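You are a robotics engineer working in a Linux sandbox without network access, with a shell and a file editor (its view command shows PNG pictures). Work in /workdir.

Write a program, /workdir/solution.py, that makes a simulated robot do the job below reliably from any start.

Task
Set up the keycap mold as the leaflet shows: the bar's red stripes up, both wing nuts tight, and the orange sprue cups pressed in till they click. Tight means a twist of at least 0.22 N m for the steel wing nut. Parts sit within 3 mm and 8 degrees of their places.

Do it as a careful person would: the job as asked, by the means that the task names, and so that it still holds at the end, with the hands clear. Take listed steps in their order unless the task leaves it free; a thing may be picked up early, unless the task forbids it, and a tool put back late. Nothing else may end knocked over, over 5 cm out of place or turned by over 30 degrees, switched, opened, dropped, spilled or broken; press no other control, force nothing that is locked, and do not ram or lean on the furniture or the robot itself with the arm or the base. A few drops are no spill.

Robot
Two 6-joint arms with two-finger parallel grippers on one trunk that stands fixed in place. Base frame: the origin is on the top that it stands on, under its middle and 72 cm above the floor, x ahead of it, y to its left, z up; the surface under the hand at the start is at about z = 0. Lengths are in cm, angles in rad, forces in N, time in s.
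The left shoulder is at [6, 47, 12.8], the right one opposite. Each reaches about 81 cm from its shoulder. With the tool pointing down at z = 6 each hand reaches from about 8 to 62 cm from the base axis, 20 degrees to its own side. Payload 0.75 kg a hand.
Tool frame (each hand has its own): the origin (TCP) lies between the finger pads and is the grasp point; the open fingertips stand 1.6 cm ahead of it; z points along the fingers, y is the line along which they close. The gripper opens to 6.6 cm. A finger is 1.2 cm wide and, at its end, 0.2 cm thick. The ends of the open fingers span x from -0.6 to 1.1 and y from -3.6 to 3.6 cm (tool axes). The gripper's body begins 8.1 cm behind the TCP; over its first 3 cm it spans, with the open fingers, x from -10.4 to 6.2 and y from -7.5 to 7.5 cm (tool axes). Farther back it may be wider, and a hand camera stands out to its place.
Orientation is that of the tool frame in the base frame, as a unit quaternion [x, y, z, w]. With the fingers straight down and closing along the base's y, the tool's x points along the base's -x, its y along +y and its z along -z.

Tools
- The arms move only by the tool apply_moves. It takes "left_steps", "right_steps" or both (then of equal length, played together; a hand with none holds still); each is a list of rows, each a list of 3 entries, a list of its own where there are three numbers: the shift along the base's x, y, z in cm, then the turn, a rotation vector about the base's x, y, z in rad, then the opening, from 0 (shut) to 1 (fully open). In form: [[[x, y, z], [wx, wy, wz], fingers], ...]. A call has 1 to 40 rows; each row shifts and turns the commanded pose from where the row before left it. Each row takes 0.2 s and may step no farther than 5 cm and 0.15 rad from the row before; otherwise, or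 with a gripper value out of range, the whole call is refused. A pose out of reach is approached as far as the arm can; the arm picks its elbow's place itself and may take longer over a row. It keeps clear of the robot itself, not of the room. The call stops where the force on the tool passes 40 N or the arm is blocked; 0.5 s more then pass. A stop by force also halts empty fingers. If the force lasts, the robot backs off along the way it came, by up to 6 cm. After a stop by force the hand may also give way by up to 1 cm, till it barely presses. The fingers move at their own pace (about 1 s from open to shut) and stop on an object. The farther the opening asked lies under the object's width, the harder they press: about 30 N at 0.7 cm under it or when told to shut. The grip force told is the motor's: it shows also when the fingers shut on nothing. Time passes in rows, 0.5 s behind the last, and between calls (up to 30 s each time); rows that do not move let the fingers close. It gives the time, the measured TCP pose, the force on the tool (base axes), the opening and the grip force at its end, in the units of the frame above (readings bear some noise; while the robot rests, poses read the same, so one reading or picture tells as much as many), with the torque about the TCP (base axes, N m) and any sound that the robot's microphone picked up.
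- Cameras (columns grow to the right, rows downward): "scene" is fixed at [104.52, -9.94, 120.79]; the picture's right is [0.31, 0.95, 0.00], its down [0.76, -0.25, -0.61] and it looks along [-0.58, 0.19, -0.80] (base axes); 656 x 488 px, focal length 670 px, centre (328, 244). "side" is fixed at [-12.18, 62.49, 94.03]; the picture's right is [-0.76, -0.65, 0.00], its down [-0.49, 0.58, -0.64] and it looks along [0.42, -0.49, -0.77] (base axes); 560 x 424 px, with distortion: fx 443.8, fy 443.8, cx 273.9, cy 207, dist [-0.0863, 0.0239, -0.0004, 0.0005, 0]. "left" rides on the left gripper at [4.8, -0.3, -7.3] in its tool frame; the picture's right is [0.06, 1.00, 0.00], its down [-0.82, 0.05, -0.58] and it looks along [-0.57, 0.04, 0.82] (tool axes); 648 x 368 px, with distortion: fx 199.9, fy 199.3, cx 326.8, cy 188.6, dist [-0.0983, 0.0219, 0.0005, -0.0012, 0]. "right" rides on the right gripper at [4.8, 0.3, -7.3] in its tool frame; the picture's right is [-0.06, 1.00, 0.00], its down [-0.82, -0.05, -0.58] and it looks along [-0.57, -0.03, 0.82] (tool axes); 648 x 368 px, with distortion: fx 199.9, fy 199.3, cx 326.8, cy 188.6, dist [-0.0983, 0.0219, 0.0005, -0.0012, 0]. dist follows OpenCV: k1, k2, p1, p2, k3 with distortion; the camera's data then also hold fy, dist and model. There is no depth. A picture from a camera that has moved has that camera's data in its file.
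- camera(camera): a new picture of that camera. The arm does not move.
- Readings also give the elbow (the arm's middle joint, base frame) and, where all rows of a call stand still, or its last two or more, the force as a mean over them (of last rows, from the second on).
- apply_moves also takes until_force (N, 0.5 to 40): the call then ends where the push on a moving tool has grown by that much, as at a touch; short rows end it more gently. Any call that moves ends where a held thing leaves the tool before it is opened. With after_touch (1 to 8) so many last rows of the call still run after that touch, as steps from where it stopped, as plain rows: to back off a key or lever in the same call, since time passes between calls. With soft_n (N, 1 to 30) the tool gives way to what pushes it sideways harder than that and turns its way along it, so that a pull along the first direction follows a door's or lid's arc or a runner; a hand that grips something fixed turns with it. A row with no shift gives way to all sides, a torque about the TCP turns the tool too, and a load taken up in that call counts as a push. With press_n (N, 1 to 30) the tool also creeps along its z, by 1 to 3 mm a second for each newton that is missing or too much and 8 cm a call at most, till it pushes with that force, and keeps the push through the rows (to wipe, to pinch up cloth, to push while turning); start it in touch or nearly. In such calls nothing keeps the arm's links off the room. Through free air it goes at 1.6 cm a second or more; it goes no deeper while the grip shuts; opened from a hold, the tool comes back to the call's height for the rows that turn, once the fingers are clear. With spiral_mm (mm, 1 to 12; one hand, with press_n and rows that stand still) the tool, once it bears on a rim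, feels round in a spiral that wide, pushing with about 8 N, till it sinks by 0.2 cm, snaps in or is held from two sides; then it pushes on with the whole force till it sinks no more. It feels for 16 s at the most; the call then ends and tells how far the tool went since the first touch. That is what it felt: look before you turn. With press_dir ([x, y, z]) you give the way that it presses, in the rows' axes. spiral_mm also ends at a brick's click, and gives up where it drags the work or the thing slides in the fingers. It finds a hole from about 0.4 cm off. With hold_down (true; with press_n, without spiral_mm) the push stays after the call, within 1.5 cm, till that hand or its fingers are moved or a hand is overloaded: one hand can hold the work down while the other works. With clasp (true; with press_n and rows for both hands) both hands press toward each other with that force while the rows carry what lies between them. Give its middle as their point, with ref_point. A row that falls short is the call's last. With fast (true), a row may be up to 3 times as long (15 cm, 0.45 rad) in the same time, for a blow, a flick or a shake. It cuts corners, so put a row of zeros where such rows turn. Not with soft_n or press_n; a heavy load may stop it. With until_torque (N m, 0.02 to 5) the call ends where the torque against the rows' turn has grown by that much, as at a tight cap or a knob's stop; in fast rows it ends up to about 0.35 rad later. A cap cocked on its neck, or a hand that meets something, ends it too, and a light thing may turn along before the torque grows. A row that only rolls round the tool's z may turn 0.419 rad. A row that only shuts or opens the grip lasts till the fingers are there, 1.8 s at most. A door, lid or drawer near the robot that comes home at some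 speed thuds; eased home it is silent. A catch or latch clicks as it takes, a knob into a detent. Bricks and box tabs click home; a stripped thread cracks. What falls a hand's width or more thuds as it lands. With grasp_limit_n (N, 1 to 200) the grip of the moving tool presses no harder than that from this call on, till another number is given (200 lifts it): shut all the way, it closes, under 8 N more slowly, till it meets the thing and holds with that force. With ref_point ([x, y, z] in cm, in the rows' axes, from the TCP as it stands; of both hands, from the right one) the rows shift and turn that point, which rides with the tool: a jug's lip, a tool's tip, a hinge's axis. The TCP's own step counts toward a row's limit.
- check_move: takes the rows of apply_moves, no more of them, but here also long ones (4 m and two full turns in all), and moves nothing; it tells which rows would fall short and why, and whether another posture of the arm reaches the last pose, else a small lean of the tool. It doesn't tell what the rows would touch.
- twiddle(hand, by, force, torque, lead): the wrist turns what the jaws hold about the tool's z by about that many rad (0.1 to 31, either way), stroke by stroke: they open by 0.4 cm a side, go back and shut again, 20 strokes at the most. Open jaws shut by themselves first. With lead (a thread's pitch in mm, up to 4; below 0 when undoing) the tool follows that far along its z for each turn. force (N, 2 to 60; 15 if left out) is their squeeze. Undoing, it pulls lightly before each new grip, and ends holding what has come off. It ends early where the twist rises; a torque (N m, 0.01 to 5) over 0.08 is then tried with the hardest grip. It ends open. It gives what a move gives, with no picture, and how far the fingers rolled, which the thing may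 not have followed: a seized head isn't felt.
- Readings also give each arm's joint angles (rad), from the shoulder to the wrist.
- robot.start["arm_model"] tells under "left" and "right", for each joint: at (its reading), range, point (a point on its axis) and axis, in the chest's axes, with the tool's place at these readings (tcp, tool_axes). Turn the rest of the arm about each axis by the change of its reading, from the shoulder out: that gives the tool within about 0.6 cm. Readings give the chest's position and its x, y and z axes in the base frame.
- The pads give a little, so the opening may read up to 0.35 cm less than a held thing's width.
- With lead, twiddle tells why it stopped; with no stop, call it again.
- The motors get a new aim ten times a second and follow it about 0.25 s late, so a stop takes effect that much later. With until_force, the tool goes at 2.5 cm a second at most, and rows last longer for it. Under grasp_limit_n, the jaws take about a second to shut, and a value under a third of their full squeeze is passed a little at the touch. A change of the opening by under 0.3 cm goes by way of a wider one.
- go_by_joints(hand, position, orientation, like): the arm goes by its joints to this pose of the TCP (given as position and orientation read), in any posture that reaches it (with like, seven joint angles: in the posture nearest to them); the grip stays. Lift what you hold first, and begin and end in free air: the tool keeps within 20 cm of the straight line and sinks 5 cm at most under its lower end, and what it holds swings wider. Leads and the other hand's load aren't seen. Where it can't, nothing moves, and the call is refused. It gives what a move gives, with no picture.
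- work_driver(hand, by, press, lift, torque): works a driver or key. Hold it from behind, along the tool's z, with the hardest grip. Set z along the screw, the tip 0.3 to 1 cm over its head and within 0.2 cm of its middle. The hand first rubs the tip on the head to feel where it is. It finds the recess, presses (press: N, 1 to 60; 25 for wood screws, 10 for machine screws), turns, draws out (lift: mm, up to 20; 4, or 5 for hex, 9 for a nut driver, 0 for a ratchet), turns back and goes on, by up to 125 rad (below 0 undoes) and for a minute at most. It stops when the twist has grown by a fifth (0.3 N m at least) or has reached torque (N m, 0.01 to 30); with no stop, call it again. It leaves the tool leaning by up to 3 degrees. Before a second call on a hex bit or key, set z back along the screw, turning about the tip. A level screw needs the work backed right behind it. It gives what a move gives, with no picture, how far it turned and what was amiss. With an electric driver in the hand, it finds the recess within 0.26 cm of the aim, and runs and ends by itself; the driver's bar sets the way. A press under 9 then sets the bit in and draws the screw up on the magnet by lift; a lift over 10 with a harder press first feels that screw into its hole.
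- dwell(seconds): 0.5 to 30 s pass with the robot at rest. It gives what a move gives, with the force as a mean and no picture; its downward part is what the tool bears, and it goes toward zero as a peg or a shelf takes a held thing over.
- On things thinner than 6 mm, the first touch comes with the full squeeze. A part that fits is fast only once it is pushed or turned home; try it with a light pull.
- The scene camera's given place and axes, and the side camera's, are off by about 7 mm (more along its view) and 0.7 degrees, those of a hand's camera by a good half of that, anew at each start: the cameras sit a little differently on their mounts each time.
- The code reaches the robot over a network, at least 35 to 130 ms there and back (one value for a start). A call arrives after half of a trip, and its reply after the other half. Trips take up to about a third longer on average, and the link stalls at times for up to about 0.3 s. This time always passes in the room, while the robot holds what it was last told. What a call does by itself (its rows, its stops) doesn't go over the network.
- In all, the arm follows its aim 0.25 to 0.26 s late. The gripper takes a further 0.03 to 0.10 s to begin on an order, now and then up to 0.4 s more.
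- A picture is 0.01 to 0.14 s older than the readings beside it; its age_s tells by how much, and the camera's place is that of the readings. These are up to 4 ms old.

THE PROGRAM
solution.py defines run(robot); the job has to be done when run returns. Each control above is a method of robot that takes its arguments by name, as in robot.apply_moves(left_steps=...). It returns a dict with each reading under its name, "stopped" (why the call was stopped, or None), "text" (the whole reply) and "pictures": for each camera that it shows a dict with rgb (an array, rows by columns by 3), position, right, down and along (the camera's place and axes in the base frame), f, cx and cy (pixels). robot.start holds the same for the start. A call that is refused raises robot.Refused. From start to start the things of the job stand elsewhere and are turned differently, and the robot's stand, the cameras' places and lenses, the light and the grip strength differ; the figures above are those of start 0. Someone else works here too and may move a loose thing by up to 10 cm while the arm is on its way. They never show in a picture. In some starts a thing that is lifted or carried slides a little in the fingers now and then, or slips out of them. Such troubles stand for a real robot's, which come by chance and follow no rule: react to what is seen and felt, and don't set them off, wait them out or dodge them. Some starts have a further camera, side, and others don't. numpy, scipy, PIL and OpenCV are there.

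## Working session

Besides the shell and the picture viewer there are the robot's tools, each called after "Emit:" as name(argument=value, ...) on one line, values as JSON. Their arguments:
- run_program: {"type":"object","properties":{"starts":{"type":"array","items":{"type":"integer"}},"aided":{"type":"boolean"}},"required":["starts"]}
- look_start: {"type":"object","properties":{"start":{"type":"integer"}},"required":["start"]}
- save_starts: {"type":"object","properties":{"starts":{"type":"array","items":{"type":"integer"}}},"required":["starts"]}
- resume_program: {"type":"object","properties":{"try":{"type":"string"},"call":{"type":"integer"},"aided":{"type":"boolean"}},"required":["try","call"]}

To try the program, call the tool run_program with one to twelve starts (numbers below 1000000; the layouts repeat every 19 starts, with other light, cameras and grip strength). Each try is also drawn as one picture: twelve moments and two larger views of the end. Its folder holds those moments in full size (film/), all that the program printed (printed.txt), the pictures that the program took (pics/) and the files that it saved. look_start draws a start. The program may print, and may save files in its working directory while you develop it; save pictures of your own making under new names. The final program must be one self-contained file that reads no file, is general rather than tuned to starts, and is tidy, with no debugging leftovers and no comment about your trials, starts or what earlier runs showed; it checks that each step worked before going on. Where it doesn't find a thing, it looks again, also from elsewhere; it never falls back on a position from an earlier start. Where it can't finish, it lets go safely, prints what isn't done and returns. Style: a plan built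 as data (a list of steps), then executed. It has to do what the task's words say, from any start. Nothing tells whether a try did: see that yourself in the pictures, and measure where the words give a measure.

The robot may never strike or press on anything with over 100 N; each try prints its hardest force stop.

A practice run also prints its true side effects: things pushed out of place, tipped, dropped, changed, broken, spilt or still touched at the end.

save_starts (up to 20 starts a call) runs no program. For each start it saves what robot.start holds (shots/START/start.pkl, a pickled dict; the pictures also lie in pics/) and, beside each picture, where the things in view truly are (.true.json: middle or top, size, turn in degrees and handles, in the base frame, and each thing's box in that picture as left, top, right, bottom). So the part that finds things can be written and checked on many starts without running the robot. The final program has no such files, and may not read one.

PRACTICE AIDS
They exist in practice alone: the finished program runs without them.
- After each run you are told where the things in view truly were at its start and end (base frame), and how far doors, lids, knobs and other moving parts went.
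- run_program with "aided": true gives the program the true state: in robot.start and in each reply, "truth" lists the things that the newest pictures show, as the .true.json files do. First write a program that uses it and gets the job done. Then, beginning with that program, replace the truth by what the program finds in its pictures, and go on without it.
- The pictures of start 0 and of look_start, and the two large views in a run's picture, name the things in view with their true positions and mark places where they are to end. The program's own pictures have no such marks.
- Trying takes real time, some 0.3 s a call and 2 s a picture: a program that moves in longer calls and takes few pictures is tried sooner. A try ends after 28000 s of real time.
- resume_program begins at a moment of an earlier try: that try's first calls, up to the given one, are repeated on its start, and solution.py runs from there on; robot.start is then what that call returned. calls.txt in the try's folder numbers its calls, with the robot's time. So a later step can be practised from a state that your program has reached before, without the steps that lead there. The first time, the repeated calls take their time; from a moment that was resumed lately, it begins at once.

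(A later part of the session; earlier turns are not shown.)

```bash
cd /workdir && sleep 2; sed -n 480,1025p solution.py
```

```text
class Body:
    """A rigid thing. Its pose is kept relative to its parent; six filter states are its error."""

    def __init__(self, world, name, shape=None):
        self.world, self.name, self.shape = world, name, shape
        self.states = world.add_states()
        self.parent = self.local = None

    @property
    def known(self):
        return self.local is not None

    @property
    def pose(self):
        return self.parent.pose @ self.local if self.parent else self.local

    def put(self, parent, local, spread):
        self.parent, self.local = parent, local
        self.world.fade(self.states, 0, spread)

    def loosen(self, spread):
        self.world.fade(self.states, 1, spread)

    def jacobian(self):
        """The body's twist in the room for a change of the filter's states."""
        result = self.parent.jacobian() if self.parent else np.zeros((6, len(self.world.covariance)))
        result[:, self.states] += adjoint(self.pose)
        return result

    def correct(self, change):
        if self.known:
            self.local = self.local @ exp_twist(change[self.states])


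class Chain:
    """An arm's kinematics. Its true joints are the read ones plus a fixed and a wandering error."""
    JOINTS = [0, 1, 3, 4, 5, 6]
    FIXED_ERROR = np.array([0.015, 0.018, 0.018, 0.04, 0.035, 0.06])
    WANDER = np.array([0.002, 0.003, 0.003, 0.004, 0.004, 0.004])

    def __init__(self, world, name, start):
        model = start["arm_model"][name]
        chest = frame(start["chest position"], np.array(start["chest axes"]).T)
        self.world, self.name, self.shape = world, name, Fingers()
        self.zero, self.limits = np.array(model["at"])[self.JOINTS], np.array(model["range"])[self.JOINTS]
        self.points = transform(chest, model["point"])[self.JOINTS]
        axes = np.array(model["axis"])[self.JOINTS] @ chest[:3, :3].T
        self.axes = axes / norm(axes, axis=1, keepdims=True)
        self.tool = chest @ frame(model["tcp"], np.array(model["tool_axes"]).T)
        self.read, self.fixed, self.wander = self.zero.copy(), np.zeros(6), np.zeros(6)
        self.fixed_states, self.wander_states = world.add_states(), world.add_states()
        world.fade(self.fixed_states, 0, self.FIXED_ERROR)
        world.fade(self.wander_states, 0, self.WANDER)

    @property
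    def error(self):
        return self.fixed + self.wander

    @property
    def joints(self):
        return self.read + self.error

    @property
    def pose(self):
        return self.forward(self.joints)[0]

    def forward(self, joints):
        """The tool's pose, and each joint's twist."""
        pose, points, axes = np.eye(4), [], []
        for point, axis, angle in zip(self.points, self.axes, joints - self.zero):
            points.append(transform(pose, point))
            axes.append(pose[:3, :3] @ axis)
            hinge = frame(turn=axis * angle)
            hinge[:3, 3] = point - hinge[:3, :3] @ point
            pose = pose @ hinge
        return pose @ self.tool, np.c_[np.cross(points, axes), axes].T

    def inverse(self, goal, joints, free=slice(None), tilt_weight=20.0):
        """The joints near the given ones that bring the tool closest to a pose."""
        joints, weight = np.array(joints, float), np.array([1, 1, 1, tilt_weight, tilt_weight, 20])
        for _ in range(40):
            pose, twists = self.forward(joints)
            tip = transform(pose, (0, 0, Fingers.TIP))
            miss = np.r_[transform(goal, (0, 0, Fingers.TIP)) - tip, turn_of(goal @ inv(pose))]
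            slope = (adjoint(frame(-tip)) @ twists)[:, free] * weight[:, None]
            step = np.linalg.solve(slope.T @ slope + 0.1 * np.eye(slope.shape[1]), slope.T @ (miss * weight))
            joints[free] += step / max(1, abs(step).max() / 0.4)
            if abs(step).max() < 1e-5:
                break
        return joints

    def take_reading(self, pose, roughly):
        read = self.inverse(pose, roughly)
        travel = norm(read - self.read)
        keep = np.exp(-0.4 * travel - min(0.04, 4 * travel))
        self.read, self.wander = read, keep * self.wander
        self.world.fade(self.wander_states, keep, self.WANDER * np.sqrt(1 - keep ** 2))

    def jacobian(self):
        result = np.zeros((6, len(self.world.covariance)))
        result[:, self.fixed_states] = result[:, self.wander_states] = self.forward(self.joints)[1]
        return result

    def correct(self, change):
        self.fixed, self.wander = self.fixed + change[self.fixed_states], self.wander + change[self.wander_states]


class World:
    """The Kalman filter over all bodies and arms."""
    MODEL_ERROR = np.array([0.012, 0.012, 0.025, 0.003, 0.002, 0.001])

    def __init__(self):
        self.covariance = np.zeros((0, 0))
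        self.members, self.things = [], []

    def add_states(self):
        self.covariance = np.pad(self.covariance, (0, 6))
        return slice(len(self.covariance) - 6, len(self.covariance))

    def add_thing(self, name, shape):
        thing = Body(self, name, shape)
        self.members.append(thing)
        self.things.append(thing)
        return thing

    def fade(self, states, keep, spread):
        self.covariance[states] *= keep
        self.covariance[:, states] *= keep
        self.covariance[states, states] += np.diag(np.square(spread))

    def hidden(self, eye, points, but=None):
        """Which points the known things hide from the eye."""
        result = np.zeros(len(points), bool)
        for thing in self.things:
            if thing.known and thing is not but:
                back = inv(thing.pose)
                own_eye, own_points = transform(back, eye), transform(back, points)
                for middle, half in thing.shape.solids:
                    result |= crossed(own_eye, own_points, middle, np.add(half, 0.12))
        return result

    def distance(self, points, but=None):
        """How near some points come to the known things."""
        return min(norm(np.maximum(abs(transform(inv(thing.pose), points) - middle) - half, 0), axis=1).min()
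                   for thing in self.things if thing.known and thing is not but for middle, half in thing.shape.solids)

    def _slope(self, body, camera):
        return adjoint(inv(body.pose)) @ (body.jacobian() - camera.jacobian())

    def fit(self, view, body):
        """Fits a body's edges in a view, without believing the result yet."""
        slope = self._slope(body, view.camera)
        covariance = slope @ self.covariance @ slope.T + np.diag(self.MODEL_ERROR ** 2)
        return Fit(view, inv(view.camera.pose) @ body.pose, covariance, lambda pose: view.edges(body, pose))

    def believe(self, view, body, fit):
        slope, weight = self._slope(body, view.camera), inv(fit.covariance)
        gain = self.covariance @ slope.T @ weight
        wanted = slope @ gain @ log_twist(inv(fit.guess) @ fit.pose)
        change = gain @ log_twist(inv(fit.guess) @ fit.pose)
        for _ in range(3):
            for member in self.members:
                member.correct(change)
            change = gain @ (wanted - log_twist(inv(view.camera.pose @ fit.guess) @ body.pose))
        self.covariance -= gain @ (fit.covariance - inv(weight + fit.information)) @ gain.T
        self.covariance = (self.covariance + self.covariance.T) / 2

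    def observe(self, view, body, support=None, shift=None):
        """True if the body is seen where it should be or shifted a little, False if not, None if out of sight."""
        fit, support = self.fit(view, body), support or body.shape.seen
        if shift and fit.count >= 16 and not fit.good(body.shape.found):
            covariance = self.covariance.copy()
            body.loosen(shift)
            shifted = self.fit(view, body)
            if shifted.count >= 30 and shifted.good(max(support + 0.1, fit.good(0) * fit.support + 0.12)):
                fit = shifted
            else:
                self.covariance = covariance
        if fit.good(support):
            self.believe(view, body, fit)
        return fit.good(support) if fit.count >= 16 else None


class View(Picture):
    """A picture together with the camera that took it."""

    def __init__(self, data, camera):
        super().__init__(data)
        self.camera = camera

    def finger_mask(self):
        mask = np.zeros(self.size[::-1], np.uint8)
        if self.camera.parent:
            for side, border in ((1, self.size[0]), (-1, 0)):
                corners = self.camera.parent.shape.corners(3.2, 7) * (1, side, 1)
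                line = self.project(transform(inv(self.camera.local), corners))
                rest = [(line[-1, 0], self.size[1]), (border, self.size[1]), (border, line[0, 1])]
                cv2.fillPoly(mask, [np.vstack([line, rest]).round().astype(np.int32)], 1)
        return cv2.dilate(mask, np.ones((5, 5), np.uint8)) > 0

    def shows(self, points):
        """Which points, given in the camera's frame, lie in the picture and beside the fingers."""
        pixels = self.project(points)
        at = np.clip(pixels + 0.5, 0, self.size - 1).astype(int)
        return self.inside(pixels) & (points[..., 2] > 2) & ~self.finger_mask()[at[..., 1], at[..., 0]]

    def edges(self, body, pose):
        """The colours and edges that a body shows when it has this pose in the camera's frame."""
        eye = inv(pose)[:3, 3]
        outline = list(body.shape.outline(eye))
        names = np.array([name for name, edges in outline for _ in edges])
        edges = np.vstack([edges for _, edges in outline])
        if body is self.camera.parent:
            return names, edges
        points, place = edges[:, :3], self.camera.pose @ pose
        seen = self.shows(transform(pose, points))
        seen &= ~body.world.hidden(transform(place, eye), transform(place, points), but=body)
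        for middle, half in body.shape.solids:
            within = (abs(points - middle) < np.add(half, 0.15)).all(1)
            seen &= within | ~crossed(eye, points, middle, half)
        return names[seen], edges[seen]


# ---------------------------------------------------------------- finding things

class TopView:
    """A view redrawn as a map of the level plane at some height."""
    SCALE, CORNER, CELLS = 5, np.array([4.0, -56.0]), (280, 560)
    HUES = {"pink": (345, 22, 0.14), "teal": (166, 20, 0.3), "yellow": (50, 14, 0.3),  # hue, leeway, least saturation
            "red": (2, 14, 0.25), "pale red": (357, 20, 0.12), "orange": (21, 13, 0.5), "pale orange": (29, 20, 0.25)}

    def __init__(self, view, height):
        self.places = np.stack(np.indices(self.CELLS), -1) / self.SCALE + self.CORNER
        points = transform(inv(view.camera.pose), np.dstack([self.places, np.full(self.CELLS, height)]))
        above = view.camera.pose[2, 3] - height
        self.valid = view.shows(points) & (norm(points, axis=2) < 1.9 * above)
        rgb = cv2.remap(view.rgb, view.project(points).astype(np.float32), None, cv2.INTER_LINEAR)
        self.hue, self.saturation, _ = cv2.split(cv2.cvtColor(cv2.blur(rgb, (3, 3)), cv2.COLOR_RGB2HSV))
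        self.light = rgb.mean(2)
        filled = np.where(self.valid, self.light, 120).clip(1, 255).astype(np.uint8)
        self.contrast = self.light / cv2.medianBlur(filled, 15) - 1

    def mask(self, colour):
        if colour == "white":
            return self.valid & (self.light > 165) & (self.saturation < 0.2)
        if colour == "steel":
            return self.valid & (abs(self.contrast) > 0.22) & (self.saturation < 0.3)
        if colour == "board":
            grey = self.saturation < np.where(abs(self.hue - 230) < 45, 0.3, 0.16)  # it is rather bluish
            return self.valid & grey & (abs(self.contrast) < 0.2) & (abs(self.light - 112) < 55)
        hue, leeway, saturation = self.HUES[colour]
        return (self.valid & (abs(wrap(self.hue - hue, 360)) < leeway) & (self.saturation > saturation)
                & (self.light > 40))

    def bare(self, place, radius):
        """The share of a disc in which only the board shows."""
        near = norm(self.places - place, axis=2) < radius
        return self.mask("board")[near].sum() / max(near.sum(), 1)

    def blobs(self, colour, least, most, bridge=0.6):
        """Middle and heading of the patches of a colour whose area lies between least and most."""
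        kernel = cv2.getStructuringElement(cv2.MORPH_ELLIPSE, (int(bridge * self.SCALE) | 1,) * 2)
        mask = cv2.morphologyEx(self.mask(colour).astype(np.uint8), cv2.MORPH_CLOSE, kernel)
        count, labels, stats, _ = cv2.connectedComponentsWithStats(mask)
        for label in range(1, count):
            if least < stats[label, cv2.CC_STAT_AREA] / self.SCALE ** 2 < most:
                places = np.argwhere(labels == label) / self.SCALE + self.CORNER
                long_way = np.linalg.eigh(np.cov(places.T))[1][:, 1]
                yield places.mean(0), np.arctan2(long_way[1], long_way[0])


def level(place, z, yaw):
    return frame((place[0], place[1], z), (0, 0, yaw))


def base_guesses(view):
    """Bases that would explain two differently coloured tags."""
    top = TopView(view, BOARD_TOP + PLATE)
    tags = [(colour, place) for colour in LENGTHS for place, _ in top.blobs(colour, 0.8, 8, bridge=0)]
    for shape in map(Base, itertools.permutations(LENGTHS)):
        for (first, a), (second, b) in itertools.permutations(tags, 2):
            span = shape.stations[second] - shape.stations[first]
            if abs(norm(b - a) - span) < 0.2 * span:
                pose = level(a, BOARD_TOP, np.arctan2(b[1] - a[1], b[0] - a[0]))
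                yield shape, pose @ frame((-shape.stations[first], -Base.TAGS, 0))


def part_guesses(view, part):
    """Poses of a loose part that would explain a patch of its colour where nothing else is known."""
    shape = part.shape
    if isinstance(shape, Bar):
        top = TopView(view, BOARD_TOP + 1.5)
        for colour, roll in itertools.product(("red", "pale red"), (0, 0.55, -0.55)):
            for place, yaw in top.blobs(colour, 15, 90, bridge=3):
                pose = level(place, BOARD_TOP + 1.5, yaw) @ frame(turn=(roll, 0, 0)) @ frame((0, 0, -Bar.height))
                yield pose, (2, 0.4, 0.5, 0.1 if roll else 0.02, 0.035, 0.04)
        return
    top, area = TopView(view, BOARD_TOP + 0.7 * shape.height), shape.length * shape.width
    for place, yaw in top.blobs(shape.colour, (0.08 if isinstance(shape, Nut) else 0.45) * area, 2.6 * area):
        pose = level(place, BOARD_TOP, yaw)
        if not part.world.hidden(view.camera.pose[:3, 3], transform(pose, [(0, 0, 0.7 * shape.height)]), part)[0]:
            if clearance(part.world, [place], but=part)[0] > 0.8 and top.bare(place, 2.5 + shape.length) > 0.15:
                for turn in np.arange(0, shape.period - 0.1, np.pi / 4):
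                    yield pose @ frame(turn=(0, 0, turn)), (0.6, 0.6, 0.02, 0.004, 0.004, 0.25)


def clearance(world, places, but=None, above=-np.inf):
    """How far places on the board are from the known things that reach above some height."""
    result = np.full(len(places), 99.0)
    for thing in world.things:
        if thing.known and thing is not but:
            pose = thing.pose
            for middle, half in thing.shape.solids:
                centre = transform(pose, middle)
                if centre[2] + abs(pose[2, :3]) @ half > above:
                    own = (np.array(places)[:, :2] - centre[:2]) @ pose[:2, :3]
                    result = np.minimum(result, norm(np.maximum(abs(own) - half, 0), axis=1))
    return result


def find_base(view, base):
    """Looks for the base anywhere in a view; what is seated in it moves along."""
    old_shape, old_pose, fits, spread = base.shape, base.local, [], (1.0, 1.0, 0.01, 0.001, 0.001, 0.08)
    for shape, pose in base_guesses(view):
        if old_shape is None or shape.stations == old_shape.stations:
            base.shape = shape
            base.put(None, pose, spread)
            fit = base.world.fit(view, base)
            if fit.good(0.88) and fit.count > (100 if old_shape else 240):
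                fits.append((fit, shape, pose))
    base.shape, base.local = old_shape, old_pose
    if fits:
        fit, base.shape, base.local = max(fits, key=lambda entry: entry[0].support - 0.01 * entry[0].surprise)
        base.world.believe(view, base, fit)
    return bool(fits)


def convincing(view, shape, fit):
    """Whether nearly all of a part shows; a nut must also show its dark hole."""
    whole = sum(len(edges) for _, edges in shape.outline(inv(fit.pose)[:3, 3]))
    if isinstance(shape, Nut):
        hole, *hub = view.light_at(transform(fit.pose, [(x, 0, Nut.entry) for x in (0, -0.55, 0.55)]))
        if hole > 0.55 * min(hub):
            return False
    return fit.good(shape.found) and fit.count > 0.75 * whole


def find_part(view, part, shapes):
    """Looks for a loose part anywhere in a view, as the first of some shapes or else as the best of the others."""
    fits = []
    for shape in shapes:
        part.shape = shape
        for pose, spread in part_guesses(view, part):
            part.put(None, pose, spread)
            fit = part.world.fit(view, part)
            if convincing(view, shape, fit):
                fits.append((fit, shape, pose, spread))
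        if fits and shape is shapes[0]:
            break
    part.local = None
    if fits:
        fit, part.shape, pose, spread = max(fits, key=lambda entry: entry[0].support)
        part.put(None, pose, spread)
        part.world.believe(view, part, fit)


def find_wings(view, nut):
    """Looks for a nut on its stud at any turn."""
    local, fits = nut.local, []
    for turn in (0, np.pi / 4, -np.pi / 4, np.pi / 2):
        nut.put(nut.parent, local @ frame(turn=(0, 0, turn)), (0.03, 0.03, 0.1, 0.004, 0.004, 0.25))
        fit = nut.world.fit(view, nut)
        if fit.good():
            fits.append((fit, nut.local))
    nut.local = local
    if fits:
        fit, nut.local = max(fits, key=lambda entry: entry[0].support)
        nut.world.believe(view, nut, fit)
    return bool(fits)


# ---------------------------------------------------------------- moving an arm

DOWN = frame(turn=(0, np.pi, 0))
FULL_GAP = 6.6


def reported_pose(reply, name):
    return frame(reply[name + "_position"], Rotation.from_quat(reply[name + "_orientation"]).as_rotvec())


def tip_of(tool):
    return transform(tool, (0, 0, Fingers.TIP))


class Arm(Chain):
    """Drives an arm. Its joints sag, and stay put till their aims lead them by a dead band; the aims allow for both."""
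    FINE = [1, 3, 4, 5]  # shoulder and wrist: small moves leave waist and elbow held by their friction
    LEAST_STEP = np.array([0.0015, 0.003, 0.002, 0.001, 0.001, 0.003])

    def __init__(self, robot, world, name):
        super().__init__(world, name, robot.start)
        self.robot, self.heard = robot, []
        self.wrist_way = np.sign(self.axes[5] @ self.tool[:3, 2])
        self.note(robot.start)
        mount = inv(self.pose) @ Picture(robot.start["pictures"][name]).given_pose
        self.camera = Body(world, name + " camera")
        self.camera.put(self, mount, (0.3, 0.3, 0.45, 0.005, 0.005, 0.005))
        world.members += [self, self.camera]
        self.forget_aim()
        self.gap, self.side = FULL_GAP, np.sign(self.points[1, 1])

    def slack(self, joints):
        """Each joint's sag and dead band in a posture."""
        pose, twists = self.forward(joints)
        lever = (adjoint(frame(-transform(pose, (0, 0, -12)))) @ twists)[2]
        return (1e-3 * np.array([0, 0.61 * lever[1] - 0.3 * lever[2], 0.3 * lever[2], 0, 0, 0]),
                1e-3 * np.array([4.5, 1.3 + 0.24 * abs(lever[1]), 5.7, 2.5, 2.3, 5.5]))

    def posture(self, goal):
        """Elbow-up joints for a pose and how much room they leave, which is below zero out of reach."""
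        way, start = goal[:2, 3] - self.points[1, :2], self.tool[:2, 3] - self.points[1, :2]
        seed = self.zero.copy()
        seed[0] += wrap(np.arctan2(way[1], way[0]) - np.arctan2(start[1], start[0])) * self.axes[0, 2]
        pose, twists = self.forward(seed)
        seed[5] += wrap(yaw_of(goal) - yaw_of(pose)) * twists[5, 5]
        joints = wrap(self.inverse(goal, seed))
        if norm(self.forward(joints)[0] - goal) > 0.02:
            return joints, -1.0
        to_limits = min(*(joints - self.limits[:, 0]), *(self.limits[:, 1] - joints))
        return joints, min(to_limits - 0.1, joints[2] - 0.7, joints[4] - 0.3)

    def path(self, goals, stride):
        """Joints along straight lines through some poses, slowing toward the end."""
        result, joints = [], self.joints
        for goal in goals:
            begin, end = self.forward(joints)[0], self.posture(goal)[0]
            length = max(norm(goal[:3, 3] - begin[:3, 3]), 20 * abs(end - joints).max(),
                         28 * norm(turn_of(goal @ inv(begin))), 1e-6)
            left = [0.0]
            while left[-1] < length:
                left.append(left[-1] + (min(stride, 0.25 + left[-1]) if goal is goals[-1] else stride))
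            for share in 1 - np.array(left[-2::-1]) / left[-1]:
                between = joints + share * (end - joints)
                pose = self.forward(between)[0]
                pose[:3, 3] = begin[:3, 3] + share * (goal[:3, 3] - begin[:3, 3])
                result.append(self.inverse(pose, between))
            joints = end
        return result

    def move(self, *goals, stride=3.5, gap=None, touching=False):
        self.follow(self.path(goals, stride), gap, touching)

    def nudge(self, goal, gap=None, touching=False, stride=0.3):
        """A short, slow and exact move of the fingertips."""
        begin = self.joints
        end = self.inverse(goal, begin, self.FINE, tilt_weight=0.0)
        count = max(2, int(np.ceil(abs((end - begin) * (50, 50, 30, 20, 20, 5)).max() / stride)))
        self.follow(np.linspace(begin, end, count + 1)[1:], gap, touching)

    def stir(self, goal, radius):
        """Presses toward a goal while the fingertips spiral out and in again."""
        shares = np.linspace(0, 1, 32)
        offsets = radius * np.sin(np.pi * shares) * np.exp(8j * np.pi * shares)
        self.follow([self.inverse(frame((offset.real, offset.imag, 0)) @ goal, self.joints, self.FINE, tilt_weight=0.0)
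                     for offset in offsets], touching=True)

    def set_gap(self, gap):
        """Eases off any push, then opens or shuts the fingers; gives the gap that they reach."""
        rows = self.rows_to(self.read + self.slack(self.read)[0])
        self.gap = float(np.clip(gap, 0, FULL_GAP))
        self.send(rows + [[[0, 0, 0], [0, 0, 0], self.gap / FULL_GAP]])
        return self.shape.gap

    def roll(self, by, **options):
        """Turns the last joint alone, about the tool's z."""
        count = int(abs(by) / 0.41) + 1
        turn = self.forward(self.aim)[1][3:, 5] * self.wrist_way * by / count
        self.aim[5] += self.wrist_way * by
        self.send([[[0, 0, 0], turn.tolist(), self.gap / FULL_GAP]] * count, **options)

    def wring(self, by, **options):
        """Rolls a little, and gives way to what pushes the hand sideways."""
        aside = self.force * (1, 1, 0)
        shift = aside / max(norm(aside), 1) * np.clip(0.035 * (norm(aside) - 2), 0, 0.15)
        goal = frame(shift) @ self.forward(self.aim)[0] @ frame(turn=(0, 0, by))
        self.send(self.rows_to(self.inverse(goal, self.aim)), **options)

    @property
    def wrist(self):
        return self.wrist_way * self.read[5]

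    @property
    def force(self):
        return np.array(self.reply[self.name + "_contact_force"])

    @property
    def twist(self):
        return self.reply[self.name + "_moment"][2]

    def follow(self, path, gap=None, touching=False, **options):
        """Goes through true joint angles; unless touching, learns from the result where the robot's aims are."""
        self.gap = self.gap if gap is None else float(np.clip(gap, 0, FULL_GAP))
        rows, resting, way = [], self.read, np.zeros(6)
        for joints in np.array(path) - self.error:
            moving = abs(joints - resting) > np.where((joints - resting) * way > 0, 0, self.LEAST_STEP)
            way = np.where(moving, np.sign(joints - resting), way)
            resting = np.where(moving, joints, resting)
            sag, band = self.slack(resting)
            rows += self.rows_to(resting + sag + way * band)
        for first in range(0, len(rows), 40):
            self.send(rows[first:first + 40], **options)
        if not touching:
            miss = self.read - resting
            self.aim += miss * np.where(self.sure & (abs(miss) < 0.012), 0.3, 0.8)
            self.sure |= way != 0

    def rows_to(self, aim):
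        begin, end = self.forward(self.aim)[0], self.forward(aim)[0]
        shift, turn = end[:3, 3] - begin[:3, 3], turn_of(end @ inv(begin))
        count = int(max(norm(shift) / 4.9, norm(turn) / 0.148)) + 1
        self.aim = aim
        return [[(shift / count).tolist(), (turn / count).tolist(), self.gap / FULL_GAP]] * count

    def send(self, rows, **options):
        try:
            self.note(self.robot.apply_moves(**{self.name + "_steps": rows}, **options))
        except self.robot.Refused as refusal:
            self.forget_aim()
            raise Trouble(f"the {self.name} arm refused a move: {refusal}") from refusal
        if self.reply["stopped"]:
            self.forget_aim()
            if not options:
                raise Trouble(self.reply["stopped"])

    def forget_aim(self):
        self.aim, self.sure = self.read + self.slack(self.read)[0], np.zeros(6, bool)

    def note(self, reply):
        self.reply, self.shape.gap = reply, reply[self.name + "_grip_width"]
        self.heard += re.findall(r"\w+", str(reply.get("heard") or ""))
        self.take_reading(reported_pose(reply, self.name), np.array(reply[self.name + "_joint angles"])[self.JOINTS])

    def look(self):
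        return View(self.robot.camera(camera=self.name)["pictures"][self.name], self.camera)
```

```bash
cd /workdir && cat src/[a-g]_*.py > old/s045.py && cp old/s045.py old/cur.py && cp solution.py old/final045.py && grep -n "_p(\|_D\b\|_truth\|open(\|pickle" solution.py; python3 -m pyflakes solution.py 2>&1 | head
```

```text
python3.13: No module named pyflakes
```

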